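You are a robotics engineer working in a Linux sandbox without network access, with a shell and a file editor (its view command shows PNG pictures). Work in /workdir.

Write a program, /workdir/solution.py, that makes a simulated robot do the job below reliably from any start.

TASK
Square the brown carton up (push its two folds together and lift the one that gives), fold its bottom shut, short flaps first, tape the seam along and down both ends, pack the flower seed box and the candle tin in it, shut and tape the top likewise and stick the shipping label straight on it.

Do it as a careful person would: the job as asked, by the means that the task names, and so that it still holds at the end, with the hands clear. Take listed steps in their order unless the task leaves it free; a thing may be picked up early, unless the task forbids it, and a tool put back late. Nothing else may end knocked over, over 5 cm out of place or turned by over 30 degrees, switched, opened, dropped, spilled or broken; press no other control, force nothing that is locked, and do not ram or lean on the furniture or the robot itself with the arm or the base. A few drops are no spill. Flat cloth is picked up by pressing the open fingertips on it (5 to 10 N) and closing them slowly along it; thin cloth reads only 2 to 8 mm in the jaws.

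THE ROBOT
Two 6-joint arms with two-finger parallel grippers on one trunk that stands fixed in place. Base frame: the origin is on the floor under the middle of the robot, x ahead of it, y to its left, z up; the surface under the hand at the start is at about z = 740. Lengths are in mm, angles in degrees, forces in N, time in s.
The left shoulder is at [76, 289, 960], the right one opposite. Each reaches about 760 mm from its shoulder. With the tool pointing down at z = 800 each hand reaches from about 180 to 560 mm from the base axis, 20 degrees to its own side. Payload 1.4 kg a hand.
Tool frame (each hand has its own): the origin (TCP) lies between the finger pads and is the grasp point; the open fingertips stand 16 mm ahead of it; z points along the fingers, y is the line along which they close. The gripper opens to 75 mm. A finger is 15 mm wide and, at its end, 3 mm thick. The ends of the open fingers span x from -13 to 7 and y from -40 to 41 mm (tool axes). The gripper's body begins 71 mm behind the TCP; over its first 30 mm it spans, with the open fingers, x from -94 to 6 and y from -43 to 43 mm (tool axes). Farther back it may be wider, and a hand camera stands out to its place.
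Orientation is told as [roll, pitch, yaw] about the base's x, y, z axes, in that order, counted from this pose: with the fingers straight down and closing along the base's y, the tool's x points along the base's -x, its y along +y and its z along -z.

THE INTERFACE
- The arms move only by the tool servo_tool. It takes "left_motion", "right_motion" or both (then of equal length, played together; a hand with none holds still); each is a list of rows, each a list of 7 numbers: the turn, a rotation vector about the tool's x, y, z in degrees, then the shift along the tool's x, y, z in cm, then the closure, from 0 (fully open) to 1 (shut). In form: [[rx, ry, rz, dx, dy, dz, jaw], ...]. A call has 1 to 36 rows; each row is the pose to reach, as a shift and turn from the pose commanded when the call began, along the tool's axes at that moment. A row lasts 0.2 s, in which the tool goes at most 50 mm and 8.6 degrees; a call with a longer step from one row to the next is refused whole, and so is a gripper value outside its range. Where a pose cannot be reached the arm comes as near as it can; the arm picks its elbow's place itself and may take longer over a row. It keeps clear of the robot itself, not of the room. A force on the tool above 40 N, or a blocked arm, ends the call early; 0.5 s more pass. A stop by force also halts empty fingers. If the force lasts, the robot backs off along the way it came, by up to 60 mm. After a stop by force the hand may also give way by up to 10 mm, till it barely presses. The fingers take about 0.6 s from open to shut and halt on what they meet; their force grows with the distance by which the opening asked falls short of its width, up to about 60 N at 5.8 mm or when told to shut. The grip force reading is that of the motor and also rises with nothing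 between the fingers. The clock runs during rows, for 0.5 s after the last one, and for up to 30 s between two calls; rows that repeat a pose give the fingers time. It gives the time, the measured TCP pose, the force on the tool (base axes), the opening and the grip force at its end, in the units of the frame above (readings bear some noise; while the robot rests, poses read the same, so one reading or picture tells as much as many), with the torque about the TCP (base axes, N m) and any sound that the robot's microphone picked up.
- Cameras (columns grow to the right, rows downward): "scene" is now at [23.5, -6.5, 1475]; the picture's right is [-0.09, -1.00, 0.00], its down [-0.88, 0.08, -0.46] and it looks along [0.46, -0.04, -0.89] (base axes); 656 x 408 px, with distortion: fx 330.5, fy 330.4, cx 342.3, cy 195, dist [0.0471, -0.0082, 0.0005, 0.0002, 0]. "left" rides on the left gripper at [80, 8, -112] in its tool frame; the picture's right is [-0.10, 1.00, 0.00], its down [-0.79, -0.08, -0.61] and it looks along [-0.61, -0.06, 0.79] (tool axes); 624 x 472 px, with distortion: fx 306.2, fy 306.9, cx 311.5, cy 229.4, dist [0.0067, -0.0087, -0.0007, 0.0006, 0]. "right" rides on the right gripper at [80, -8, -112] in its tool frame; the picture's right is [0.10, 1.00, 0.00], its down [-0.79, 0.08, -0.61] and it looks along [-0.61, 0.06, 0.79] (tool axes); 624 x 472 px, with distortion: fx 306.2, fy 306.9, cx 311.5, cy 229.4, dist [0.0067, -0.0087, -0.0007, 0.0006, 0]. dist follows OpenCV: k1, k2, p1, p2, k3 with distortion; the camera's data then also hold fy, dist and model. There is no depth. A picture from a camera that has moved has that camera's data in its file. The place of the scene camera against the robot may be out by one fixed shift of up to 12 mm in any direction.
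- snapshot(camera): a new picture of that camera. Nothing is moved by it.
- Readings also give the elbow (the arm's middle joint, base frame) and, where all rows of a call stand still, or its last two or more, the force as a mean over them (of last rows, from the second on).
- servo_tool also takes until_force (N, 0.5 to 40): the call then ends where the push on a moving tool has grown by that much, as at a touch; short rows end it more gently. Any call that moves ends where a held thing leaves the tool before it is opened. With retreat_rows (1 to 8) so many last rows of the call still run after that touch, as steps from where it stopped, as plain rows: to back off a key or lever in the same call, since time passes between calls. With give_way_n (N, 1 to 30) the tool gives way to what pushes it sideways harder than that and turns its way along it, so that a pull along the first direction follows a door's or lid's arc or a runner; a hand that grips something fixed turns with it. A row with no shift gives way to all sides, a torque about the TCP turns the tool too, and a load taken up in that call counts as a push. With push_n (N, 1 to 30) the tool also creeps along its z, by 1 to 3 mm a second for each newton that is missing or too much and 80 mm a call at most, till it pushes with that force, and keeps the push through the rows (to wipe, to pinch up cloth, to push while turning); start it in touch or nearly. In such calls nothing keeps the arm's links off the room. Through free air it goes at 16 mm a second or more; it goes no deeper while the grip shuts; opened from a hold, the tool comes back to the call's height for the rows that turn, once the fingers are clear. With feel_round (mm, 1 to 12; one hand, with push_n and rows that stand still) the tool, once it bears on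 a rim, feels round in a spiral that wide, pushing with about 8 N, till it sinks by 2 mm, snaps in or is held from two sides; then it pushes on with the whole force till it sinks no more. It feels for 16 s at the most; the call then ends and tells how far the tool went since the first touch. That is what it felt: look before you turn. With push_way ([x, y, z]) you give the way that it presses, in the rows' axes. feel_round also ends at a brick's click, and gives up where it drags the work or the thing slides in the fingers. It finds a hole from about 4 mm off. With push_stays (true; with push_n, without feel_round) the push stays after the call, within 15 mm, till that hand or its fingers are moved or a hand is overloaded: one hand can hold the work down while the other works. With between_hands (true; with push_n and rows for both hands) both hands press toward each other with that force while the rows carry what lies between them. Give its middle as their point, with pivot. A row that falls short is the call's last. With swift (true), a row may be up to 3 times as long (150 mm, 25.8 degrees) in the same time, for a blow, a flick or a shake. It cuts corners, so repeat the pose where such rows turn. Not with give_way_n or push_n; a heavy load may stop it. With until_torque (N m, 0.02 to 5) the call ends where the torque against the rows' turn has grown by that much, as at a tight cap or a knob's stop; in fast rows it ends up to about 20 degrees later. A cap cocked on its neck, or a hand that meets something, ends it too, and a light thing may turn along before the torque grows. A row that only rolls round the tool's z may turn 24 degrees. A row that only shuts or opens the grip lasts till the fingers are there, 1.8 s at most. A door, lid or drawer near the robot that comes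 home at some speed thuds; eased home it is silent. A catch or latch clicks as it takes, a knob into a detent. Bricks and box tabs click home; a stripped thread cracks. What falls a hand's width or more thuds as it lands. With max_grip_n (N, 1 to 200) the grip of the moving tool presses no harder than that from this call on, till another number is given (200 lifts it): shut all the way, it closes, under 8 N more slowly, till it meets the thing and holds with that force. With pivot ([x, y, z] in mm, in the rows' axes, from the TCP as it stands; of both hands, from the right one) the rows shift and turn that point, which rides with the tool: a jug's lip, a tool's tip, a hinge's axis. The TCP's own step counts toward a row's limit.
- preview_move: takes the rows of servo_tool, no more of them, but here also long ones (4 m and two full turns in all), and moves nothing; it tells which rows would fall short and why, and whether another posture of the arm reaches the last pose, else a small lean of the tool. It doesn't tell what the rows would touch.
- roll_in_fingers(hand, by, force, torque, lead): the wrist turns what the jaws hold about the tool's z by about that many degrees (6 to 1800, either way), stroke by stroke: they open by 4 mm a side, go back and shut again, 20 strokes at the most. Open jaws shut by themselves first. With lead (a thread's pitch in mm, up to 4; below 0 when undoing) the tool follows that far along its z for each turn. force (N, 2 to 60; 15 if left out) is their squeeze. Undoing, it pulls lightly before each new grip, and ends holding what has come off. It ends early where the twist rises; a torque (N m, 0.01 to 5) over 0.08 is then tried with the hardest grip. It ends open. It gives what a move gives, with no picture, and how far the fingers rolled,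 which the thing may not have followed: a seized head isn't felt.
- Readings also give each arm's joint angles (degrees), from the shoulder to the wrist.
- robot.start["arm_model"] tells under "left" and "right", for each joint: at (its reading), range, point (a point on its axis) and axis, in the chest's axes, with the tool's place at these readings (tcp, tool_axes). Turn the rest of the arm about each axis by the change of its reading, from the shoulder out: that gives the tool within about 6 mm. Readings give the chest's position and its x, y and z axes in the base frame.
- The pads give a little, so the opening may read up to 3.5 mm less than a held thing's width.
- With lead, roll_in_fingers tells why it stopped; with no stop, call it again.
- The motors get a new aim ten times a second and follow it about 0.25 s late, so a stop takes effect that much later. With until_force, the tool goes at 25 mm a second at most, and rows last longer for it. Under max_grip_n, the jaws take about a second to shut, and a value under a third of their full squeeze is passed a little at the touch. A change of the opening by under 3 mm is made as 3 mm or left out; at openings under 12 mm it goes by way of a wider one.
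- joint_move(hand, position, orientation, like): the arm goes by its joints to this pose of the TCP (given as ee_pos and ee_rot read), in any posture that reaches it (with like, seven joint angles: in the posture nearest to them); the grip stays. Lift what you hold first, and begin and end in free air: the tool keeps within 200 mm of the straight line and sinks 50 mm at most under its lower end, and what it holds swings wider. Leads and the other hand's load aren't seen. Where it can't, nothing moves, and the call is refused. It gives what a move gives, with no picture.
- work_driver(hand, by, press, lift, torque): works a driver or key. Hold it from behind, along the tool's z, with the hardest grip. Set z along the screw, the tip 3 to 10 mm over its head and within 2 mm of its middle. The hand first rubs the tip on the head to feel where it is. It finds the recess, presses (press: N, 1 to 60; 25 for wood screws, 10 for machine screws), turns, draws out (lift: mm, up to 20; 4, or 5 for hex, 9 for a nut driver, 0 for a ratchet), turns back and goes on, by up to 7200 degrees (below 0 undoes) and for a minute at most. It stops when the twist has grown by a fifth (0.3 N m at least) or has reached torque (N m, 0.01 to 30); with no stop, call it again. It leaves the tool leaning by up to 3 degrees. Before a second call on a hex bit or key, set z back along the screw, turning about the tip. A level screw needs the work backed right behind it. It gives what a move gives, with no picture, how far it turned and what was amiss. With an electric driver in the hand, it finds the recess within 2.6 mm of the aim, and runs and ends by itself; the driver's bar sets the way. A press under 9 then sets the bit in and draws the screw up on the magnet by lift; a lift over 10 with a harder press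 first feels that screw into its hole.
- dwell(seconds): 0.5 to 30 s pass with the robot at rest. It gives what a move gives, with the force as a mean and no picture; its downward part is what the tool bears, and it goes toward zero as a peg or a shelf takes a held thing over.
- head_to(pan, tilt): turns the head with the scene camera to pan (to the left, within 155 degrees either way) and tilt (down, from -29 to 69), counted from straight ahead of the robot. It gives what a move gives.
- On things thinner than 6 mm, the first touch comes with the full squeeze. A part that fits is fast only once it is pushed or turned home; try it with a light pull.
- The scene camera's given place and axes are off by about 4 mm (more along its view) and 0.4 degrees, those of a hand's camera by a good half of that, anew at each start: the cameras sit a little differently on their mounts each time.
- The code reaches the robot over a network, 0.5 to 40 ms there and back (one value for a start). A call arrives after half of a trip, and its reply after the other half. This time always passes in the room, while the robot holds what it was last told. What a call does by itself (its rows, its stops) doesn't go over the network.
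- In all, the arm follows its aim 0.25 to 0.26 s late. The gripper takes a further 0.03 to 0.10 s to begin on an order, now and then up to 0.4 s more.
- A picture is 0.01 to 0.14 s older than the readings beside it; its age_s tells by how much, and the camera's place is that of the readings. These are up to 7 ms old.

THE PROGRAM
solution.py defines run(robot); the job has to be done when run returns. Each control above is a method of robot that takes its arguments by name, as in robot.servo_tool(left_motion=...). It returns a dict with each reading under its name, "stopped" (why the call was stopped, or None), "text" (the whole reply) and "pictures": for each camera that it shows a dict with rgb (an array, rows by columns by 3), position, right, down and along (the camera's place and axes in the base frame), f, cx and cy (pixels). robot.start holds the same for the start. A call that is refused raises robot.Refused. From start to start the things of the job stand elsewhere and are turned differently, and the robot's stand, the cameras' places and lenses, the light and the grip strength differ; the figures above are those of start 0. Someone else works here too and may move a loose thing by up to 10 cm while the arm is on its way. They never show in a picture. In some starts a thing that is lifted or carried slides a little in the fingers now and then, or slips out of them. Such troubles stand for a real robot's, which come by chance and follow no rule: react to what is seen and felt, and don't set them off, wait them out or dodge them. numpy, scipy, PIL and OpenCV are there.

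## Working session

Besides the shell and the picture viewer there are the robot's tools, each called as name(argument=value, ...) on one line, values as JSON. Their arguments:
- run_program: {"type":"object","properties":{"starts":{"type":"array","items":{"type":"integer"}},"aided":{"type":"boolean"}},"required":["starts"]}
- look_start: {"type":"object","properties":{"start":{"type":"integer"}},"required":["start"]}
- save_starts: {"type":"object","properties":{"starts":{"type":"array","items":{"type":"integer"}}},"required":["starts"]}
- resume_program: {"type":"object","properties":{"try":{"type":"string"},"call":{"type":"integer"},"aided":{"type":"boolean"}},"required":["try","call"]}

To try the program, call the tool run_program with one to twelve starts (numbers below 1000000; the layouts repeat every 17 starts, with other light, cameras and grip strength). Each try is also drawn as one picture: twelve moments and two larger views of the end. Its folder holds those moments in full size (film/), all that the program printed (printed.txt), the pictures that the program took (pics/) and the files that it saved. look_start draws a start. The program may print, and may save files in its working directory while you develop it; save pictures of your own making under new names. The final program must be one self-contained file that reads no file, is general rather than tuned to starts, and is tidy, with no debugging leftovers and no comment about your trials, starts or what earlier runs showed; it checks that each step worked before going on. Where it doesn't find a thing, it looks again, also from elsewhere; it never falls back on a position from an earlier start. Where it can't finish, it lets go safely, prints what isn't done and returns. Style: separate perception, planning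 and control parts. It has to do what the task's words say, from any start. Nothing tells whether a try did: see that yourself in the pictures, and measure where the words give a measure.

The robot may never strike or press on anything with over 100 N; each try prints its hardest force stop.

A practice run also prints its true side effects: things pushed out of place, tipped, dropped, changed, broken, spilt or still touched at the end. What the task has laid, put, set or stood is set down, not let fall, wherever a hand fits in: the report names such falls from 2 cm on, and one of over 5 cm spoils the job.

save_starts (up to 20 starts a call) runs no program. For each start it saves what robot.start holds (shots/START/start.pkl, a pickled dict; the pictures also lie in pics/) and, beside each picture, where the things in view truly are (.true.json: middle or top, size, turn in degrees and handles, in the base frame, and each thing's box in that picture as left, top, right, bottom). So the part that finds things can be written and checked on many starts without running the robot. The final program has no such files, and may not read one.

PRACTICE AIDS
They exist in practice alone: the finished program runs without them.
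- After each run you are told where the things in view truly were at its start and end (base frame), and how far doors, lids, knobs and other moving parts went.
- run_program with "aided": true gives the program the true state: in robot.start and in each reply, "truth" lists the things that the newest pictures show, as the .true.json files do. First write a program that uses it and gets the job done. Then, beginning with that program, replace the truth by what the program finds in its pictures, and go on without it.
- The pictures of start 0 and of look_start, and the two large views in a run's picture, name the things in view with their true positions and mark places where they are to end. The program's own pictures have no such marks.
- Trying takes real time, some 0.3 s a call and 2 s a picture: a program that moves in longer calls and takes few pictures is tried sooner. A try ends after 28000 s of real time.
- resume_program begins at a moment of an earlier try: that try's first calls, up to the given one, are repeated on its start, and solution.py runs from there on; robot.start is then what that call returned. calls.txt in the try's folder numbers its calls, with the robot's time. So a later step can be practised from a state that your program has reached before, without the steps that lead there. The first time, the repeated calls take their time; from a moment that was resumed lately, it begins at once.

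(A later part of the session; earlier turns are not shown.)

```bash
cd /workdir; cat src/d_control.py
```

```text
# ========================================================================================= control

class OutOfReach(Trouble):
    """A move was not made because an arm would have fallen short."""


class Arm:
    """State of one arm: what was commanded, what is read, and the calibration between them."""
    FRICTION = vec(0.2, 0.6, 0.6, 0.35, 0.35, 0.4)
    STIFFNESS = np.radians(vec(80, 80, 80, 10, 10, 10))

    def __init__(self, name, start):
        self.name = name
        self.model = self.told = ArmModel(start['arm_model'][name], np.array(start['chest position']))
        self.offset, self.trim = np.zeros(6), np.zeros(6)
        self.carry()
        self.update(start)
        self.forget()
        self.gap, self.gripping = self.width, False

    def update(self, reply):
        self.reading = pose(reply[f'{self.name}_ee_pos'], from_rpy(reply[f'{self.name}_ee_rot']))
        self.width = float(reply[f'{self.name}_grip_width'])

    def calibrate(self, offset, length):
        self.offset, self.model = offset.copy(), self.told.longer(length)
        self.goal = self.pose

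    def carry(self, balls=NOTHING, load=(0, 0, 0, 0), point=(0, 0, 14)):
        """Tells the shape and the weight (place, N) of what the tool holds, and the point with which it pushes."""
        self.carried, self.load, self.point = balls, vec(*load), vec(*point)

    def forget(self):
        self.command, self.goal, self.lead, self.push = self.reading, self.pose, np.zeros(6), np.zeros(3)

    def learn(self):
        """Takes what the joints lack of their goals into the trim."""
        error = self.model.ik(self.goal) - self.q
        self.trim = np.clip(self.trim + 0.8 * error, -2.5, 2.5)
        self.lead = np.clip(self.lead + 1.5 * error, -self.FRICTION, self.FRICTION)

    def needed_push(self, most):
        """The push that would bring the tool's point to its goal against a steady resistance."""
        J = self.model.jacobian(self.q, self.point)
        compliance = J.T @ (J / self.STIFFNESS[:, None]) / (1000 * math.radians(1))
        force = self.push + 0.8 * np.linalg.solve(compliance, self.lag)
        return force * min(1.0, most / np.linalg.norm(force))

    @property
    def lag(self):
        return apply(self.goal, self.point) - apply(self.pose, self.point)

    @property
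    def q(self):
        return self.told.ik(self.reading) + self.offset

    @property
    def pose(self):
        return self.model.fk(self.q)

    def as_obstacle(self):
        return OtherArm(self.model, self.q, self.width, self.carried)

    def commands(self, path, push):
        """What to command so that the tool truly follows the path, against its friction and a growing push."""
        before, out = self.model.ik(self.goal), []
        for q, force in zip(self.model.ik(np.array(path)), np.linspace(self.push, push, len(path) + 1)[1:]):
            self.lead = np.clip(self.lead + 3 * (q - before), -self.FRICTION, self.FRICTION)
            before = q
            torques = self.model.torques(q, force, self.point) + self.model.torques(q, self.load[3] * Z, self.load[:3])
            out.append(q - self.offset + self.lead + self.trim + torques / self.STIFFNESS)
        self.goal, self.push = path[-1], np.array(push, float)
        return list(self.told.fk(np.clip(out, self.told.lo + 1, self.told.hi - 1)))


class Rig:
    """Moves both arms along paths of true poses, and takes pictures."""

    def __init__(self, robot):
        self.robot = robot
        self.arm = {hand: Arm(hand, robot.start) for hand in HANDS}
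        self.left, self.right = self.arm['left'], self.arm['right']
        self.calibration = Calibration({hand: arm.told for hand, arm in self.arm.items()})
        self.sounds = []

    def take(self, reply):
        self.sounds += str(reply.get('heard') or '').replace(',', ' ').split()
        for arm in self.arm.values():
            arm.update(reply)
        return reply

    def dwell(self, seconds):
        self.take(self.robot.dwell(seconds=seconds))

    def come_to_rest(self):
        for _ in range(5):
            before = [arm.reading for arm in self.arm.values()]
            self.dwell(0.5)
            if all(apart(T, arm.reading) < 0.8 for T, arm in zip(before, self.arm.values())):
                break

    def look(self, camera='scene'):
        picture = self.robot.snapshot(camera=camera)['pictures'][camera]
        view = View(picture, camera, self.arm[camera].reading if camera in HANDS else None)
        view.T = self.calibration.camera(view)
        for hand, arm in self.arm.items():
            view.hide(arm_solids(arm.model, arm.q, arm.width, arm.carried, hand == camera))
        return view

    def send(self, commands, gaps, strict=False, **options):
        """Plays commanded poses. A strict move is left out if it would fall short."""
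        before, rows = {hand: self.arm[hand].command for hand in commands}, []
        for i in range(len(next(iter(commands.values())))):
            parts = max(len(line(before[hand], path[i], 49, 8.4)) for hand, path in commands.items())
            rows += [{hand: (blend(before[hand], path[i], (k + 1) / parts), gaps[hand][i]) for hand, path in commands.items()}
                     for k in range(parts)]
            before = {hand: path[i] for hand, path in commands.items()}
        for first in range(0, len(rows), 36):
            chunk = rows[first:first + 36]
            motions = {f'{hand}_motion': [self.row(hand, *row[hand]) for row in chunk] for hand in commands}
            short = 'fall short' in self.robot.preview_move(**motions)['text']
            if short and strict:
                for hand in commands:
                    self.arm[hand].goal = self.arm[hand].pose
                raise OutOfReach('an arm has no free way')
            for hand in commands:
                self.arm[hand].command, self.arm[hand].gap = chunk[-1][hand]
            stopped = str(self.take(self.robot.servo_tool(**motions, **options))['stopped'] or '')
            let_go = re.search(r'row (\d+) \((\w+) hand\): the held thing left', stopped)
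            harmless = not stopped or let_go and not self.arm[let_go[2]].gripping
            if let_go:
                self.arm[let_go[2]].gripping = False
            if stopped or short:
                for hand in commands:
                    self.resync(hand, harmless)
            if not harmless:
                raise Trouble(stopped.split(';')[0])
            if stopped:
                rest = rows[first + int(let_go[1]) - 1:]
                return self.send(*[{hand: [row[hand][i] for row in rest] for hand in commands} for i in (0, 1)], **options)

    def row(self, hand, command, gap):
        step = inv(self.arm[hand].command) @ command
        return [float(x) for x in (*logr(step[:3, :3]), *step[:3, 3] / 10, np.clip(1 - gap / OPENING, 0, 1))]

    def resync(self, hand, keep_goal):
        """Makes the commanded pose known again after a move that did not end as told."""
        arm = self.arm[hand]
        goal, push = arm.goal, arm.push
        arm.forget()
        try:
            self.take(self.robot.joint_move(hand=hand, position=arm.command[:3, 3].tolist(),
                                            orientation=to_rpy(arm.command[:3, :3]).tolist()))
        except self.robot.Refused:
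            pass
        if keep_goal:
            arm.goal, arm.push = goal, push

    def play(self, paths, gaps=None, push=None, **options):
        """Follows one true pose a row with each hand."""
        n = max(len(path) for path in paths.values())
        commands, opening = {}, {}
        for hand, path in paths.items():
            arm = self.arm[hand]
            commands[hand] = arm.commands(list(path) + [path[-1]] * (n - len(path)), (push or {}).get(hand, arm.push))
            opening[hand] = np.broadcast_to((gaps or {}).get(hand, arm.gap), n)
        self.send(commands, opening, **options)

    def move(self, goals, step=40.0, turn=7.0, rows=0, gaps=None, push=None):
        """Straight lines to a pose, or through a list of poses, for each hand."""
        paths = {}
        for hand, stops in goals.items():
            before, paths[hand] = self.arm[hand].goal, []
            for T in stops if isinstance(stops, list) else [stops]:
                paths[hand] += line(before, T, step, turn, rows)
                before = T
        self.play(paths, gaps, push)

    def press(self, rows=3, **forces):
        """Changes the hands' pushes where they stand."""
        self.play({hand: [self.arm[hand].goal] * rows for hand in forces}, push=forces)

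    def travel(self, hand, goal, obstacles, gap=None, gentle=False):
        """Goes to a pose through free air."""
        arm = self.arm[hand]
        gap = arm.gap if gap is None else gap
        balls = np.vstack([hand_balls(max(gap, arm.width)), arm.carried])
        obstacles = [*obstacles, *BODY, self.arm[OTHER[hand]].as_obstacle()]
        for margin in (25, 45, 70):
            way, miss = find_route(arm, arm.model.ik(arm.goal), arm.model.ik(goal), balls, obstacles, margin)
            if miss > margin:
                break
            try:
                rows = rows_along(arm.model, way, *((25, 5) if gentle else (40, 7)))
                return self.play({hand: rows}, {hand: gap}, {hand: 0 * Z}, strict=True)
            except OutOfReach:
                pass
        raise OutOfReach(f'the {hand} arm has no free way')

    def settle(self, *hands, tries=3):
        """Trims the commands till the hands are at their goals; for free air only."""
        for _ in range(tries):
            off = {self.arm[hand]: (self.arm[hand].lag, self.arm[hand].trim) for hand in hands
                   if np.linalg.norm(self.arm[hand].lag) > 1.5}
            if not off:
                break
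            for arm in off:
                arm.learn()
            self.play({arm.name: [arm.goal] for arm in off})
            for arm, (lag, trim) in off.items():
                if np.linalg.norm(lag) > 8 and arm.lag @ lag > 0.85 * lag @ lag:
                    arm.trim = trim
                    raise Trouble(f'the {arm.name} hand is held up by something')

    def insist(self, *hands, most, within=4.0, tries=3):
        """Pushes harder till the hands are at their goals; gives how far they stay behind."""
        for left in range(tries, -1, -1):
            behind = max(np.linalg.norm(self.arm[hand].lag) for hand in hands)
            if behind < within or not left:
                return behind
            self.press(2, **{hand: self.arm[hand].needed_push(most) for hand in hands})

    def jaws(self, hand, gap, rows=4, **options):
        self.arm[hand].gripping = False
        self.send({hand: [self.arm[hand].command] * rows}, {hand: [gap] * rows}, **options)

    def grip(self, hand, force):
        self.jaws(hand, 0, 7, max_grip_n=force)
        self.arm[hand].gripping = True
        return self.arm[hand].width
```

```bash
cd /workdir; sed -n 1,400p src/e_job.py
```

```text
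# ========================================================================================= the job

class Taping:
    """One strip of tape: up the far wall, along the seam and down the near wall, the left hand holding the flaps."""

    def __init__(self, rig, carton, upright, obstacles, laid):
        self.rig, self.carton, self.obstacles = rig, carton, obstacles
        self.top, self.grip, self.bias = SHUT_TOP[upright], GUN_GRIP, np.zeros(3)
        self.stuck_at = LONG / 2 - laid

    def roller(self):
        return apply(inv(self.carton) @ self.rig.right.pose, self.rig.right.point)

    def roll(self, x, z, slope, push=(0, 0, 0), rows=2):
        """Moves the roller, z counted from the top, and steers it back to the seam; gives the sounds heard."""
        heard = len(self.rig.sounds)
        goal = gun_pose(self.carton, self.grip, x + self.bias[0], self.top + z + self.bias[2], slope, self.bias[1])
        self.rig.move(dict(right=goal), 10, 4, rows, push=dict(right=self.carton[:3, :3] @ vec(*push)))
        self.bias[1] = np.clip(self.bias[1] - 0.7 * self.roller()[1], -25, 25)
        return self.rig.sounds[heard:]

    def hold(self, x, heading, pitch, lift):
        rig = self.rig
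        block = carton_block(self.carton, self.top + lift - 25)
        rig.travel('left', straddle_pose(self.carton, x, self.top + lift, heading, pitch), [*self.obstacles, block], OPENING)
        rig.settle('left', tries=1)
        rig.move(dict(left=straddle_pose(self.carton, x, self.top + 2, heading, pitch)), 8, push=dict(left=-13 * Z))

    def let_go(self, *way):
        self.rig.move(dict(left=shift(0, 0, 6) @ self.rig.left.goal), rows=4, push=dict(left=0 * Z))
        self.rig.move(dict(left=list(way)), 20)

    def start(self, empty):
        """Brings the roller over the far end and sees where it truly is, as the gun sags and slides in the fingers."""
        rig = self.rig
        block = carton_block(self.carton, self.top + 50)
        rig.travel('right', gun_pose(self.carton, self.grip, 150, self.top + 25, 62), [*self.obstacles, block], gentle=True)
        rig.settle('right')
        rig.come_to_rest()
        gun = rig.right.pose @ inv(self.grip)
        off = find_roller(rig.look(), empty, gun)
        if off is None:
            raise Trouble('the tape gun does not sit well in the hand')
        self.grip = slid_grip(self.grip, off @ gun[:3, 2])
        rig.right.point = apply(inv(self.grip), ROLLER)

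    def far_wall(self):
        self.rig.move(dict(right=gun_pose(self.carton, self.grip, 142, self.top - 50, FAR_SLOPE)), 15)
        self.rig.settle('right')
        self.roll(122, -52, FAR_SLOPE, rows=3)
        self.roll(125, -52, FAR_SLOPE, (-4.5, 0, 0), 4)
        for z in (-42, -32, -22, -12):
            self.roll(125, z, FAR_SLOPE, (-4.5, 0, 0))
        self.bias[0] = np.clip(self.roller()[0] - 122.5, -12, 12)
        self.roll(127, -10, FAR_SLOPE, rows=4)
        self.roll(127, 16, FAR_SLOPE)

    def set_down(self, force):
        """Sets the roller on the top, a little before the tape's end."""
        x = self.stuck_at = float(np.clip(self.stuck_at + 12, -76, 102))
        self.roll(x, 16, top_slope(x))
        self.roll(x, 9, top_slope(x))
        self.roll(x, 9, top_slope(x), (0, 0, -force), 4)
        self.bias[2] = np.clip(self.roller()[2] - self.top - 7.5, -6, 6)
        return x

    def along(self, x, end):
        """Rolls along the top; where no tape is heard to come off for a while, it goes back and presses harder."""
        force = 5.0
        while x > end:
            x = max(x - 12, end)
            if 'rip' in self.roll(x, 9, top_slope(x), (-1, 0, -force)):
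                self.stuck_at = x
            elif self.stuck_at - x > 45:
                force += 2
                if force > 11:
                    raise Trouble('the tape does not come off the roll')
                self.roll(x, 18, top_slope(x), rows=3)
                x = self.set_down(force)
        return x

    def near_wall(self, slope):
        """Rolls down the near wall and tilts the gun till its blade cuts the tape."""
        self.rig.press(2, left=self.carton[:3, :3] @ vec(-3, 0, -13))
        self.roll(-102, 16, slope, rows=4)
        for x, z in ((-133, 16), (-133, -14), (-120, -14)):
            self.roll(x, z, slope)
        heard = self.roll(-123, -14, slope, (4.5, 0, 0), 4)
        for z, tilt in [(z, 0) for z in (-24, -34, -44, -54, -60)] + [(-60, tilt) for tilt in range(4, 25, 4)]:
            heard += self.roll(-123, z, slope + tilt, (4.5, 0, 0))
            if 'snap' in heard and (z < -40 or heard.count('rip') > 2):
                break
        self.roll(-140, z + 5, slope + tilt, rows=4)
        self.rig.move(dict(right=gun_pose(self.carton, self.grip, -160, self.top + 40, min(slope + tilt, 60))), 20)

    def lay(self, near_slope):
        """Lays the strip, or what is missing of it."""
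        if self.stuck_at > 44:
            self.hold(-20, -35, 45, 75)
            if self.stuck_at > 100:
                self.far_wall()
            x = self.along(self.set_down(5), 56)
            self.let_go(straddle_pose(self.carton, -50, self.top + 50), straddle_pose(self.carton, -20, self.top + 80, y=150))
        else:
            x = self.set_down(5)
        x = self.along(x, -76)
        self.hold(58, -65, 40, 35)
        self.along(x, -100)
        self.near_wall(near_slope)
        self.let_go(straddle_pose(self.carton, 30, self.top + 70, -65, 40, 100))


class Job:
    """The steps of the job. Each looks first, acts if it has to, and is called again till it sees its aim reached."""
    HEAD = (-14, 54)
    STATES = dict(lying=(lying_shape, (85,), (10,), 160), inverted=(standing_shape(False), None, (3, 10, 10, 10), 256),
                  tumbled=(tumbled_shape, (), (), 230), upright=(standing_shape(True), None, (3, 10, 10, 10), 182))

    def __init__(self, robot):
        self.rig = Rig(robot)
        self.items = make_items()
        self.tall = poster_blocks(on_table(640, -150, 0))
        self.feeder = self.gun = self.gun_home = self.table = self.places = self.view = None
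        self.state, self.carton = 'flat', None
        self.flaps = (0, 0, 0)
        self.holding, self.rest, self.label_hand = {}, dict(PARK), None
        self.squeeze, self.creep = 15.0, 20.0
        self.strips = 0

    def steps(self):
        box, tin = self.items
        return [('look over the table', self.survey), ('calibrate', self.calibrate), ('plan the places', self.plan_places),
                (f'set the {box.name} aside', lambda: self.set_aside(box)), (f'set the {tin.name} aside', lambda: self.set_aside(tin)),
                ('bring the carton within reach', self.fetch), ('calibrate at the work place', self.calibrate),
                ('square the carton up', self.square), ('stand it bottom up', self.invert),
                ('fold the bottom shut', lambda: self.fold_end(False)), ('tape the bottom', lambda: self.tape_end(False)),
                ('turn the carton over', self.turn_over),
                (f'pack the {box.name}', lambda: self.pack(box)), (f'pack the {tin.name}', lambda: self.pack(tin)),
                ('fold the top shut', lambda: self.fold_end(True)), ('tape the top', lambda: self.tape_end(True)),
                ('stick the label on', self.label)]

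    # What is in the way, and looking.

    def carton_blocks(self):
        if self.carton is None:
            return []
        if self.state == 'flat':
            return [Block(self.carton.frame, (-112, -127, 0), (262, 127, 12))]
        height = self.STATES[self.state][3]
        if self.state in ('lying', 'tumbled'):
            half = 115 if self.state == 'lying' else 80
            return [Block(self.carton.frame, (-128, -half, 0), (128, half, height))]
        return [carton_block(self.carton.frame, height - 76 * (1 - sincos(min(self.flaps))[1]))]

    def in_transit(self):
        return [LOW_THINGS, *self.tall, *self.carton_blocks()]

    def fixtures(self):
        return [*self.tall, *feeder_blocks(self.feeder), *gun_blocks(self.gun), *BODY]

    def at_table(self, but=None):
        loose = [item.block() for item in self.items if item is not but and not item.packed]
        return [*self.fixtures(), *loose]

    def go(self, hand, goal, gap=None, gentle=False):
        """Travels to a pose; the other arm makes way if it has to."""
        try:
            self.rig.travel(hand, goal, self.in_transit(), gap, gentle)
        except OutOfReach:
            self.park(OTHER[hand])
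            self.rig.travel(hand, goal, self.in_transit(), gap, gentle)

    def park(self, *hands):
        for hand in sorted(hands or HANDS, key=lambda hand: -self.rig.arm[hand].goal[2, 3]):
            if apart(self.rig.arm[hand].goal, self.rest[hand]) > 40:
                self.view = None
                self.rig.travel(hand, self.rest[hand], self.in_transit(), gentle=self.rig.arm[hand].gripping)

    def overview(self):
        self.park()
        if self.view is None:
            self.view = self.rig.look()
        return self.view

    def find(self, name, finder, least=0.45):
        """Looks for a thing: from the head as it stands, then with the head turned."""
        seen = finder(self.overview())
        if seen.quality < least:
            for head in (self.HEAD, (12, 56), (-35, 52), (-10, 66)):
                self.rig.robot.head_to(pan=head[0], tilt=head[1])
                seen = finder(self.rig.look())
                if seen.quality >= least:
                    break
            self.rig.robot.head_to(pan=self.HEAD[0], tilt=self.HEAD[1])
            self.view = None
        if seen.quality < least:
            raise Trouble(f'the {name} is not to be seen')
        return seen

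    def observe(self, *states):
        """Finds the carton and tells in which of these states it is."""
        fits = {}

        def finder(view):
            for state in states:
                if state == 'flat':
                    fits[state] = find_flat_carton(view)
                    continue
                shape, extra, spread, _ = self.STATES[state]
                yaws = range(-90, 90, 6) if extra is None else range(-42, 43, 6)
                frames = around([self.carton.frame[:3, 3]], 132, 12, yaws)
                fits[state] = search(view, shape, frames, (90, *self.flaps) if extra is None else extra, spread)
            return max(fits.values(), key=lambda seen: seen.quality)

        self.carton = self.find('carton', finder)
        self.state = next(state for state in states if fits[state] is self.carton)
        return self.state

    def confirm(self):
        """With the hands about to touch the carton, checks that it still is where it was seen."""
        seen, view = self.carton, self.rig.look()
        shape = flat_shape if self.state == 'flat' else lambda: self.STATES[self.state][0](*seen.extra)
        if Match(view, shape, seen.frame, 40).share_seen(shape(), seen.frame) < 0.4:
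            return
        now = refine(view, shape, seen.frame)
        if now.quality < 0.3 or apart(now.frame, seen.frame) > 16:
            raise Trouble('the carton has been moved')

    def approach(self, hand, name, shape, frame, ready, gap):
        """Goes to a pose in a thing's frame and looks at the thing from there; gives the thing's frame."""
        for _ in range(3):
            self.go(hand, frame @ ready, gap)
            self.rig.settle(hand)
            seen = refine(self.rig.look(hand), shape, frame, margin=60)
            if seen.quality < 0.4:
                break
            found = pose(seen.frame[:3, 3], frame[:3, :3]) if shape is tin_shape else seen.frame
            if apart(found, frame) < 18:
                return found
            frame = found
        raise Trouble(f'the {name} has been moved')

    # Getting ready.

    def survey(self):
        self.rig.robot.head_to(pan=self.HEAD[0], tilt=self.HEAD[1])
        self.observe('flat')
        poster = find_poster(self.overview())
        if poster is not None:
            self.tall = poster_blocks(poster)
        return True

    def calibrate(self):
        rig = self.rig
        self.observe('flat')
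        before, views = self.carton.frame, []
        for hand in HANDS:
            for goal in viewing_poses(rig.arm[hand], apply(before, (75, 0, 10)), [*self.in_transit(), *BODY], 5):
                try:
                    rig.travel(hand, goal, self.in_transit(), OPENING)
                except OutOfReach:
                    continue
                rig.come_to_rest()
                views.append(rig.look(hand))
            self.park()
        self.observe('flat')
        if apart(self.carton.frame, before) > 4:
            raise Trouble('the carton has been moved')
        calibration = copy.copy(rig.calibration)
        _, misfit = calibration.add([self.overview(), *views], before)
        if misfit > 1.5:
            raise Trouble('the pictures of the carton do not agree')
        rig.calibration = calibration
        for hand, arm in rig.arm.items():
            offset, _, length = calibration.part(hand)
            arm.calibrate(offset, length)
        self.view.T = calibration.camera(self.view)
        return True

    def plan_places(self):
        self.observe('flat')
        self.feeder = self.find('shipping label', find_feeder).frame
        self.gun = self.find('tape gun', find_gun).frame
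        for item in self.items:
            item.frame = self.find(item.name, item.find).frame
        view = self.overview()
        poster = find_poster(view)
        if poster is not None:
            self.tall = poster_blocks(poster)
        loose = [apply(item.frame, item.shape()['thing'][0]) for item in self.items]
        self.table = TableMap(view, [apply(self.carton.frame, flat_shape()['card'][0]), *loose])
        self.places = Places(self.rig.arm, self.table, self.fixtures(), self.items)
        return True

    # The two things to be packed.

    def best_grip(self, hand, item, frame, leans, rolls):
        grips = item.grips(leans, rolls)
        options = [[frame @ grip, frame @ above(grip)] for grip, _, _ in grips]
        obstacles = [TABLE_TOP, *self.at_table(item), *(self.carton_blocks() if self.state != 'flat' else [])]
        best, ease = best_of(self.rig.arm[hand], options, [0.05 * lean + 0.3 * abs(roll) for _, lean, roll in grips], OPENING, obstacles)
        return grips[best][0], ease

    def pick(self, hand, item, grip):
        rig = self.rig
        item.frame = self.approach(hand, item.name, item.shape, item.frame, above(grip), OPENING)
        rig.move({hand: shift(0, 0, 28) @ item.frame @ grip}, 15)
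        rig.settle(hand, tries=1)
        rig.move({hand: item.frame @ grip}, 10)
        if abs(rig.grip(hand, item.force) - item.size[1] + 1.5) > 6:
            raise Trouble(f'the {item.name} is not between the fingers')
        self.holding[hand] = item, grip
        rig.arm[hand].carry(carried_balls(grip, item.balls()))
        rig.move({hand: shift(0, 0, 100) @ item.frame @ grip}, 15)

    def release(self, hand, gap):
        self.rig.jaws(hand, gap, 5)
        self.rig.arm[hand].carry()
        del self.holding[hand]

    def free_spot(self, hand, item, grip):
        """A frame at the left of the table where this grip can set the thing down and the left hand take it again."""
        others = [other.frame[:3, 3] for other in self.items if other is not item and not other.packed]
        spots = [vec(x, y, TABLE) for x in range(240, 541, 20) for y in np.arange(self.places.busy_to + 25, 420, 20)]
        spots = [p for p in spots if all(math.dist(p, other) > 110 for other in others)]
        spots = sorted(spots, key=lambda p: 0.1 * math.dist(p[:2], (360, 220)) - min(self.table.room(p[None])[0], 60))[:40]
        frames = np.array([on_table(p[0], p[1], yaw) for p in spots for yaw in range(-180, 180, 20)])
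        obstacles, balls = [TABLE_TOP, *self.at_table(item)], hand_balls(OPENING)
        down = comfort(self.rig.arm[hand], frames @ grip, balls, obstacles)
        again = np.max([comfort(self.rig.left, frames @ g, balls, obstacles) for g, _, _ in item.grips([item.lean], [0])[::3 if len(item.headings) > 2 else 1]], 0)
        room = np.minimum(self.table.room(frames[:, :3, 3]), 60)
        return frames[np.argmax(2 * np.minimum(down, 10) + 2 * np.minimum(again, 10) + 0.5 * room - 0.002 * np.arange(len(frames)))]

    def put_down(self, hand):
        rig = self.rig
        item, grip = self.holding[hand]
        spot = self.free_spot(hand, item, grip)
        self.go(hand, shift(0, 0, 90) @ spot @ grip, gentle=True)
        rig.move({hand: shift(0, 0, 15) @ spot @ grip}, 15)
        rig.settle(hand)
        rig.move({hand: shift(0, 0, -1) @ spot @ grip}, 5)
        self.release(hand, OPENING)
        item.frame = spot
        rig.move({hand: shift(0, 0, 80) @ spot @ grip}, 20)

    def move_item(self, item):
        choices = {hand: self.best_grip(hand, item, item.frame, range(0, 51, 10), (0, -10, 10, -20, 20)) for hand in HANDS}
        hand = 'left' if choices['left'][1] > min(choices['right'][1], 4) - 1 else 'right'
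        self.pick(hand, item, choices[hand][0])
        self.put_down(hand)

    def set_aside(self, item):
        item.frame = self.find(item.name, item.find).frame
        if item.frame[1, 3] > self.places.busy_to and self.best_grip('left', item, item.frame, [item.lean], [0])[1] > 5:
            return True
        self.move_item(item)
        return False

    def pack(self, item):
        rig = self.rig
        self.observe('upright')
        if item.packed:
            seen = item.find(self.overview())
            inside = seen.frame is None or np.all(np.abs(apply(inv(self.carton.frame), seen.frame[:3, 3])[:2]) < (125, 100))
            item.packed = inside or seen.quality < 0.5
            return item.packed
        if not self.relocate(self.places.top_across):
            return False
        item.frame = self.find(item.name, item.find).frame
        grip, ease = self.best_grip('left', item, item.frame, [item.lean], [0])
        if ease < 2:
            self.move_item(item)
            return False
        self.pick('left', item, grip)
        way = [reach_in(facing(self.carton.frame, -90), *point) for point in item.way]
        self.go('left', way[0], gentle=True)
        rig.settle('left')
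        self.confirm()
        for goal in way[1:]:
            rig.move(dict(left=goal), 10, 3)
            if np.linalg.norm(rig.left.lag) > 14:
                raise Trouble(f'the {item.name} does not go in')
        self.release('left', item.size[1] + 7)
        item.packed = True
        rig.move(dict(left=way[-2::-1]), 12, 3)
        return False

    # From a flat carton to a tube that stands bottom up.

    def ready_to_square(self):
        frame = self.carton.frame
        room = comfort(self.rig.right, lift_pose(frame, 275, 0), hand_balls(7), self.at_table())
        return apart(frame, self.places.flat, 200) < (32 if room > 1 else 12)

    def fetch(self):
        """Drags the flat carton to its place with a fingertip of each hand."""
        rig = self.rig
        self.observe('flat')
        start, goal = self.carton.frame, self.places.flat
        if self.ready_to_square():
```

```bash
cd /workdir; sed -n 401,800p src/e_job.py
```

```text
            return True
        spots = dict(left=[(-50, 0), (-70, -50), (-85, -100)], right=[(200, 0), (220, 50), (235, 100)])
        styles = list(product(range(3), (65, 58, 50)))
        ease = {hand: np.array([comfort(arm, np.array([drag_pose(arm, frame, spots[hand][i], z, pitch) for frame in (start, goal) for z in (8, 60)]),
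                                        hand_balls(0), self.at_table()).min() for i, pitch in styles]).reshape(3, 3)
                for hand, arm in rig.arm.items()}
        worth = {hand: np.minimum(e, 8) - (0, 1, 3) for hand, e in ease.items()}
        i = int(np.argmax(sum(w.max(1) for w in worth.values()) - (0, 0.5, 1)))

        def at(frame, z):
            return {hand: drag_pose(arm, frame, spots[hand][i], z, (65, 58, 50)[worth[hand][i].argmax()]) for hand, arm in rig.arm.items()}

        for hand in HANDS:
            self.go(hand, at(start, 60)[hand], 0)
        rig.move(at(start, 22), 15)
        rig.settle(*HANDS)
        self.confirm()
        rig.move(at(start, 8), rows=4, push=dict(left=-4 * Z, right=-4 * Z))
        extra = min(12 / np.linalg.norm(goal[:3, 3] - start[:3, 3]), 1.2)
        way = [at(frame, 8) for frame in line(start, blend(start, goal, 1 + extra), 10, 2.5)]
        rig.play({hand: [poses[hand] for poses in way] for hand in HANDS})
        rig.press(2, left=0 * Z, right=0 * Z)
        self.carton.frame = goal
        rig.move(at(goal, 70), 20)
        return False

    def square(self):
        """Pushes the two folds together, lifts the one that gives and bends the tube past square, as it springs back."""
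        rig = self.rig
        if self.observe('flat', 'lying') == 'lying':
            corner, flat = self.carton.extra[0], self.carton.frame @ spin(-90)
            if corner > 80:
                return True
        elif not self.fetch():
            return False
        else:
            corner, flat = 0.0, self.carton.frame
        styles = list(product((45, 38, 52), (0, 12, 24, -12), (0, -15, -30)))
        options = [[stop_pose(flat, u, z, style) for u, z in ((-125, 60), (-113, 1), (-150, 3))] for style in styles]
        costs = [0.1 * abs(tilt - 45) + 0.05 * abs(heading) + 0.05 * abs(v) for tilt, heading, v in styles]
        style = styles[best_of(rig.left, options, costs, 0, self.at_table())[0]]
        along = flat[:3, 0]

        def stop(u, z):
            return stop_pose(flat, u, z, style)

        def begin(out):
            return arc_pose(flat, corner - 8, 150, out) if corner else lift_pose(flat, 267 + out / 4, 2 * out - 28)

        self.go('left', stop(-128, 60), 0)
        self.go('right', begin(45), 7)
        rig.move(dict(left=stop(-121, 10), right=begin(20)), 15)
        rig.settle(*HANDS)
        self.confirm()
        rig.move(dict(left=stop(-121, 1), right=begin(20 if corner else 13.5)), 3, push=dict(left=-1 * Z, right=-1 * Z))
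        if not corner:
            rig.move(dict(left=stop(-113, 1), right=lift_pose(flat, 264, -1)), rows=6,
                     push=dict(left=6 * along - 2 * Z, right=-6 * along - 2 * Z))
            rig.move(dict(left=stop(-113, 1), right=lift_pose(flat, 264, 10)), rows=4,
                     push=dict(left=self.squeeze * along - 3 * Z, right=-self.squeeze * along))
            self.squeeze = min(self.squeeze + 4, 27)
        for angle, force in ((12, 12), (25, 6), (45, 3), (70, 1), (90, 0)):
            if angle > corner:
                rig.move(dict(left=stop(-113, 1), right=arc_pose(flat, angle, np.interp(angle, (45, 90), (150, 143)))), 10,
                         push=dict(left=force * along - 4 * Z, right=-force * along))
        rig.move(dict(right=arc_pose(flat, 95, 141, 6)), rows=3, push=dict(right=-4 * Z))
        rig.move(dict(left=stop(-113, 2)), push=dict(left=0 * Z))
        rig.move(dict(left=stop(-150, 3)), 8)
        rig.move(dict(left=[stop(-190, 90), stop(-260, 150)]), 25)
        for angle in (110, 125, 137):
            rig.move(dict(right=arc_pose(flat, angle, 143)), 8, push=dict(right=-4 * Z if angle < 120 else -3 * Z))
        rig.dwell(17)
        rig.move(dict(right=[arc_pose(flat, angle, 143) for angle in (130, 115, 100, 90)]), 10, push=dict(right=-1 * Z))
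        rig.move(dict(right=[arc_pose(flat, 80, 170), lift_pose(flat, 200, 200)]), 10, push=dict(right=0 * Z))
        self.state, self.carton.frame = 'lying', flat @ spin(90)
        return False

    def tip_up(self, goal, far, height):
        """Pinches the upper flap and tips the carton onto its far end; the flap stays in the hand."""
        rig = self.rig
        tipping = Tipping(self.carton.frame, goal, far, height)
        self.go('right', tipping.before(100, 55), 45)
        rig.move(dict(right=tipping.before(96, 7)))
        rig.settle('right')
        self.confirm()
        rig.move(dict(right=[tipping.before(55, 7), tipping.at(0)]), 15)
        if not 1.5 < rig.grip('right', 15) < 7:
            raise Trouble('the flap is not between the fingers')
        rig.play(dict(right=[tipping.at(share) for share in np.linspace(0, 1, 25)[1:]]))

    def leave_flap(self, hand):
        self.rig.jaws(hand, 25)
        self.rig.move({hand: shift(0, 0, 15) @ self.rig.arm[hand].goal @ shift(0, 0, -35)}, 20)

    def invert(self):
        if self.observe('lying', 'inverted') == 'inverted':
            return True
        self.tip_up(self.places.bottom_across @ spin(90), LONG_TIP, SHORT + CARD / 2)
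        self.state, self.carton.frame = 'inverted', self.places.bottom_across
        self.leave_flap('right')
        return False

    # Shutting an end.

    def relocate(self, place):
        """Tells whether the carton is at a place; if not, takes it there by a standing flap."""
        rig, start = self.rig, self.carton.frame
        if apart(start, facing(place, yaw_of(start))) < 22:
            return True
        turn = wrap(yaw_of(place) - yaw_of(start), 180)
        goals = [pose(place[:3, 3], start[:3, :3] @ rz(a)) for a in (turn, turn - math.copysign(180, turn)) if abs(a) < 120]
        choices = list(product(goals, flap_grips(self.state == 'upright')))
        options = [[start @ grip @ shift(0, 0, -55)] + [blend(start, goal, s) @ grip for s in np.linspace(0, 1, 7)]
                   + [goal @ grip @ shift(0, 0, -50)] for goal, grip in choices]
        best = {hand: best_of(arm, options, np.zeros(len(options)), 35, [*self.tall, *BODY], 20) for hand, arm in rig.arm.items()}
        hand = max(HANDS, key=lambda hand: best[hand][1])
        goal, grip = choices[best[hand][0]]
        self.go(hand, start @ grip @ shift(0, 0, -55), 35)
        rig.settle(hand)
        self.confirm()
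        rig.move({hand: start @ grip}, 15)
        if not 1.5 < rig.grip(hand, 15) < 7:
            raise Trouble('the flap is not between the fingers')
        rig.play({hand: [frame @ grip for frame in line(start, goal, 10, 4.5)]})
        self.carton.frame = goal
        self.leave_flap(hand)
        return False

    def fold(self, short, upright):
        """Folds two facing flaps at once and holds them a while, as the creases set slowly."""
        rig = self.rig
        fold = Folding(self.carton.frame, short, upright)
        R, force = fold.frame[:3, :3], 4.0 if short else 6.0
        for hand in HANDS[::-1]:
            self.go(hand, fold.ready(hand), fold.gap(0))
        rig.settle(*HANDS, tries=1)
        self.confirm()
        rig.move({hand: fold.at(hand, -12) for hand in HANDS})
        rig.settle(*HANDS)
        marks = [a for a in (-12, 0, 10, 20, 35, 50, 65, 90, 115, 140) if a < fold.end - 8] + [fold.end]
        for begin, end in zip(marks, marks[1:]):
            angles = np.linspace(begin, end, int((end - begin) / 5) + 1)[1:]
            push = {hand: R @ (vec(0, -side, -0.3) * force if end == 10 else rx(side * (end - begin)) @ R.T @ rig.arm[hand].push)
                    for hand, side in SIDE.items()}
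            rig.play({hand: [fold.at(hand, a) for a in angles] for hand in HANDS}, {hand: fold.gap(angles) for hand in HANDS}, push)
            if end > 0 and rig.insist(*HANDS, most=force + 4) > 14:
                break
        else:
            rig.dwell(self.creep if short else 6)
        back = np.linspace(end, min(end, max(end / 2, 70)) - 5, 9)[1:]
        rig.play({hand: [fold.at(hand, a) for a in back] for hand in HANDS}, push=dict(left=0 * Z, right=0 * Z))
        rig.move({hand: fold.ready(hand) for hand in HANDS}, 20)
        return end == fold.end

    def fold_end(self, upright):
        self.observe('upright' if upright else 'inverted')
        across, along = (self.places.top_across, self.places.top_along) if upright else (self.places.bottom_across, self.places.bottom_along)
        if self.flaps[1]:
            return min(self.carton.extra[2:]) > 25
        if not self.flaps[0]:
            if self.relocate(across) and self.fold(True, upright):
                self.flaps = (88, 0, 0)
        elif self.relocate(along):
            self.flaps = (88, 50, 50) if self.fold(False, upright) else (0, 0, 0)
            self.strips = 0
        return False

    def take_gun(self):
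        rig = self.rig
        self.gun = self.find('tape gun', find_gun).frame
        self.gun = self.approach('right', 'tape gun', gun_shape, self.gun, shift(0, 0, 80) @ GUN_GRIP, 55)
        rig.move(dict(right=shift(0, 0, 25) @ self.gun @ GUN_GRIP), 15)
        rig.settle('right', tries=1)
        rig.move(dict(right=self.gun @ GUN_GRIP), 10)
        rig.settle('right', tries=1)
        if not 12 < rig.grip('right', 200) < 28:
            raise Trouble('the tape gun is not between the fingers')
        self.holding['right'] = None, GUN_GRIP
        self.gun_home = self.gun if self.gun_home is None else self.gun_home
        back = inv(GUN_GRIP)
        rig.right.carry(carried_balls(GUN_GRIP, GUN_BALLS), (*apply(back, (20, -5, 28)), 4.3), apply(back, ROLLER))
        rig.move(dict(right=shift(0, 0, 110) @ self.gun @ GUN_GRIP), 15)

    def put_gun_back(self):
        rig = self.rig
        goal = self.gun_home @ GUN_GRIP
        self.go('right', shift(0, 0, 90) @ goal, gentle=True)
        rig.move(dict(right=shift(0, 0, 15) @ goal), 15)
        rig.settle('right')
        rig.move(dict(right=shift(0, 0, -1) @ goal), 4)
        rig.right.carry()
        rig.move(dict(right=goal), rows=2)
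        self.release('right', 45)
        self.gun, self.gun_home = self.gun_home, None
        rig.move(dict(right=shift(0, 0, 80) @ goal), 20)

    def tape_end(self, upright):
        self.observe('upright' if upright else 'inverted')
        carton, empty = facing(self.carton.frame, 0), self.overview()
        laid = tape_length(empty, carton, SHUT_TOP[upright]) if self.strips and min(self.carton.extra[2:]) > 65 else 0
        if laid > LONG + 35 and self.gun_home is None:
            return True
        if self.strips > 3:
            raise Trouble('the tape does not hold')
        self.take_gun()
        if laid <= LONG + 35:
            taping = Taping(self.rig, carton, upright, [LOW_THINGS, *self.tall], laid)
            taping.start(empty)
            self.confirm()
            self.strips += 1
            self.flaps = (88, 75, 75)
            taping.lay(NEAR_SLOPE - 4 * (laid > LONG))
            self.flaps = (88, 90, 90)
        self.put_gun_back()
        return False

    # Turning the carton over.

    def tumble(self):
        """Lifts the carton between two pads by one end, so that it swings onto the other."""
        rig, carton = self.rig, facing(self.carton.frame, 0)

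        def at(*where):
            return {hand: tumble_pose(carton, hand, *where) for hand in HANDS}

        for hand in HANDS[::-1]:
            self.go(hand, at(-88, 195, 55, 18)[hand], OPENING)
        rig.move(at(-88, 115, 35, 12), 15)
        rig.settle(*HANDS)
        self.confirm()
        rig.move(at(-88, 115, 35, -2), rows=3)
        rig.move(at(-88, 115, 35), rows=4, push={hand: -4 * side * carton[:3, 1] for hand, side in SIDE.items()})
        for where in TUMBLE:
            rig.move(at(*where), 8, 3)
        rig.move(at(25, 198, 80, 3), rows=4, push=dict(left=0 * Z, right=0 * Z))
        rig.move(at(25, 205, 80, 15), 10)
        self.state, self.carton.frame = 'tumbled', carton @ shift(35, 0, 0)
        rig.move(at(15, 260, 70, 30), 20)

    def turn_over(self):
        self.flaps = (0, 0, 0) if self.state == 'upright' else self.flaps
        state = self.observe(*dict(inverted=('inverted',), tumbled=('tumbled', 'inverted'), upright=('upright', 'tumbled'))[self.state])
        if state == 'inverted':
            self.tumble()
        elif state == 'tumbled':
            middle, place = self.places.bottom_along, self.places.top_across
            self.tip_up(middle, CLOSED_END, LONG + CARD / 2)
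            grip = inv(middle) @ self.rig.right.goal
            self.state, self.carton.frame = 'upright', place
            self.rig.play(dict(right=[frame @ grip for frame in line(middle, place, 10, 4.5)]))
            self.leave_flap('right')
        return state == 'upright'

    # The label.

    def label_spot(self, hand):
        """The middle of this hand's half of the carton's top."""
        return facing(self.carton.frame, 0) @ shift(0, 30 * SIDE[hand], SHUT_TOP[True])

    def take_label(self):
        """Pinches the label where it overhangs its feeder and peels it off."""
        rig = self.rig
        self.feeder = self.find('shipping label', find_feeder).frame

        def ease(hand, camera):
            edge, over = self.feeder @ shift(-57, 0, FEEDER_TOP), self.label_spot(hand) @ shift(-49, 0, 0)
            poses = [label_pose(frame, x, z, pitch, camera) for frame, x, z, pitch in
                     ((edge, -35, 30, 34), (edge, 0, 4, 27), (edge, -50, 130, 30), (over, 0, 80, 30), (over, -35, 17, 30))]
            return comfort(rig.arm[hand], np.array(poses), hand_balls(26), [TABLE_TOP, *self.tall, *self.carton_blocks(), *BODY]).min()

        hand, camera = max(product(HANDS, (1, -1)), key=lambda choice: min(ease(*choice), 8) + SIDE[choice[0]] * 0.5)
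        self.feeder = self.approach(hand, 'shipping label', feeder_shape, self.feeder, label_pose(BASE, -90, FEEDER_TOP + 75, 45, camera), 26)
        edge = self.feeder @ shift(-57, 0, FEEDER_TOP)
        rig.move({hand: [label_pose(edge, -35, 30, 34, camera), label_pose(edge, -24, 6, 30, camera)]}, 20)
        rig.settle(hand)
        rig.move({hand: label_pose(edge, 0, 4, 27, camera)}, 8)
        rig.grip(hand, 15)
        rig.move({hand: [label_pose(edge, x, z, 30, camera) for x, z in ((-5, 10), (-15, 20), (-30, 40), (-45, 70), (-50, 130))]}, 6)
        rig.arm[hand].carry(np.array([(0, 0, 60, 45.0)]))
        self.label_hand = hand, camera
        self.rest[hand] = label_pose(on_table(420, 330 * SIDE[hand], 0), 0, 240, 30, camera)

    def lay_label(self):
        """Lowers the hanging label onto the top; the other hand pins it while the first lets go, then dabs it down."""
        rig = self.rig
        hand, camera = self.label_hand
        other, spot = OTHER[hand], self.label_spot(hand)
        over = spot @ shift(-49, 0, 0)

        def dab(x, y, z):
            return fingertip(spot, (x, y, z), dipped(70 * SIDE[hand], 62))

        def press(x, y):
            rig.move({other: [dab(x, y, 20), dab(x, y, 0)]}, 10)
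            rig.press(**{other: -5 * Z})

        def lift():
            rig.press(2, **{other: 0 * Z})
            rig.move({other: shift(0, 0, 20) @ rig.arm[other].goal}, 12)

        self.go(hand, label_pose(over, 0, 95, 30, camera), gentle=True)
        rig.settle(hand)
        self.confirm()
        rig.move({hand: label_pose(over, 0, 17, 30, camera)}, 6)
        rig.arm[hand].carry()
        self.rest, self.label_hand = dict(PARK), None
        rig.travel(other, dab(35, 0, 40), self.in_transit(), 0)
        rig.settle(other)
        press(35, 0)
        rig.jaws(hand, 14)
        rig.move({hand: [label_pose(over, x, z, 30, camera) for x, z in ((-10, 16), (-20, 15), (-35, 18), (-45, 60))]}, 5)
        self.park(hand)
        for x, y in ((10, 0), (-15, 0), (-42, 22), (-42, -22), (45, -22), (45, 22)):
            lift()
            press(x, y)
        lift()

    def label(self):
        self.observe('upright')
        carton = facing(self.carton.frame, 0)
        stuck = search(self.overview(), label_shape(SHUT_TOP[True]), [carton @ shift(x, y, 0) for x in range(-40, 41, 10) for y in range(-50, 51, 10)])
        x, y, yaw = place_of(inv(carton) @ stuck.frame)
        if stuck.quality > 0.5 and abs(x) < 70 and abs(y) < 60:
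            if abs(wrap(yaw, 180)) > 8:
                print('the label is not straight')
            return True
        self.lay_label() if self.label_hand else self.take_label()
        return False

    # Getting out of trouble.

    def withdraw(self):
        """Lifts the hands clear of the work and sets down what they hold."""
        rig = self.rig
        for hand, arm in rig.arm.items():
            if hand in self.holding and (arm.width < 8 or not arm.gripping):
                self.release(hand, OPENING)
            if apart(arm.pose, self.rest[hand]) > 60:
                arm.goal, arm.push = arm.pose, np.zeros(3)
                keep = hand in self.holding or self.rest[hand] is not PARK[hand]
                rig.move({hand: arm.pose}, rows=4, gaps=None if keep else {hand: max(arm.gap, min(arm.width + 12, OPENING))})
                rig.move({hand: shift(0, 0, 50) @ arm.goal @ shift(0, 0, -30)}, 15)
        for hand, (item, _) in list(self.holding.items()):
            self.put_down(hand) if item else self.put_gun_back()
        self.view = None
        self.park()

    def attempt(self, step):
        troubles = 0
        for _ in range(9):
            try:
                if step():
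                    return True
            except Trouble as trouble:
                print('trouble:', trouble)
                troubles += 1
                for _ in range(3):
                    try:
                        self.withdraw()
                        break
                    except Trouble as more:
                        print('trouble:', more)
                if troubles > 4:
                    break
        return False


def run(robot):
    job = Job(robot)
    steps = job.steps()
    for i, (_, step) in enumerate(steps):
        if not job.attempt(step):
            print('not done:', '; '.join(name for name, _ in steps[i:]))
            return
    print('done')
```

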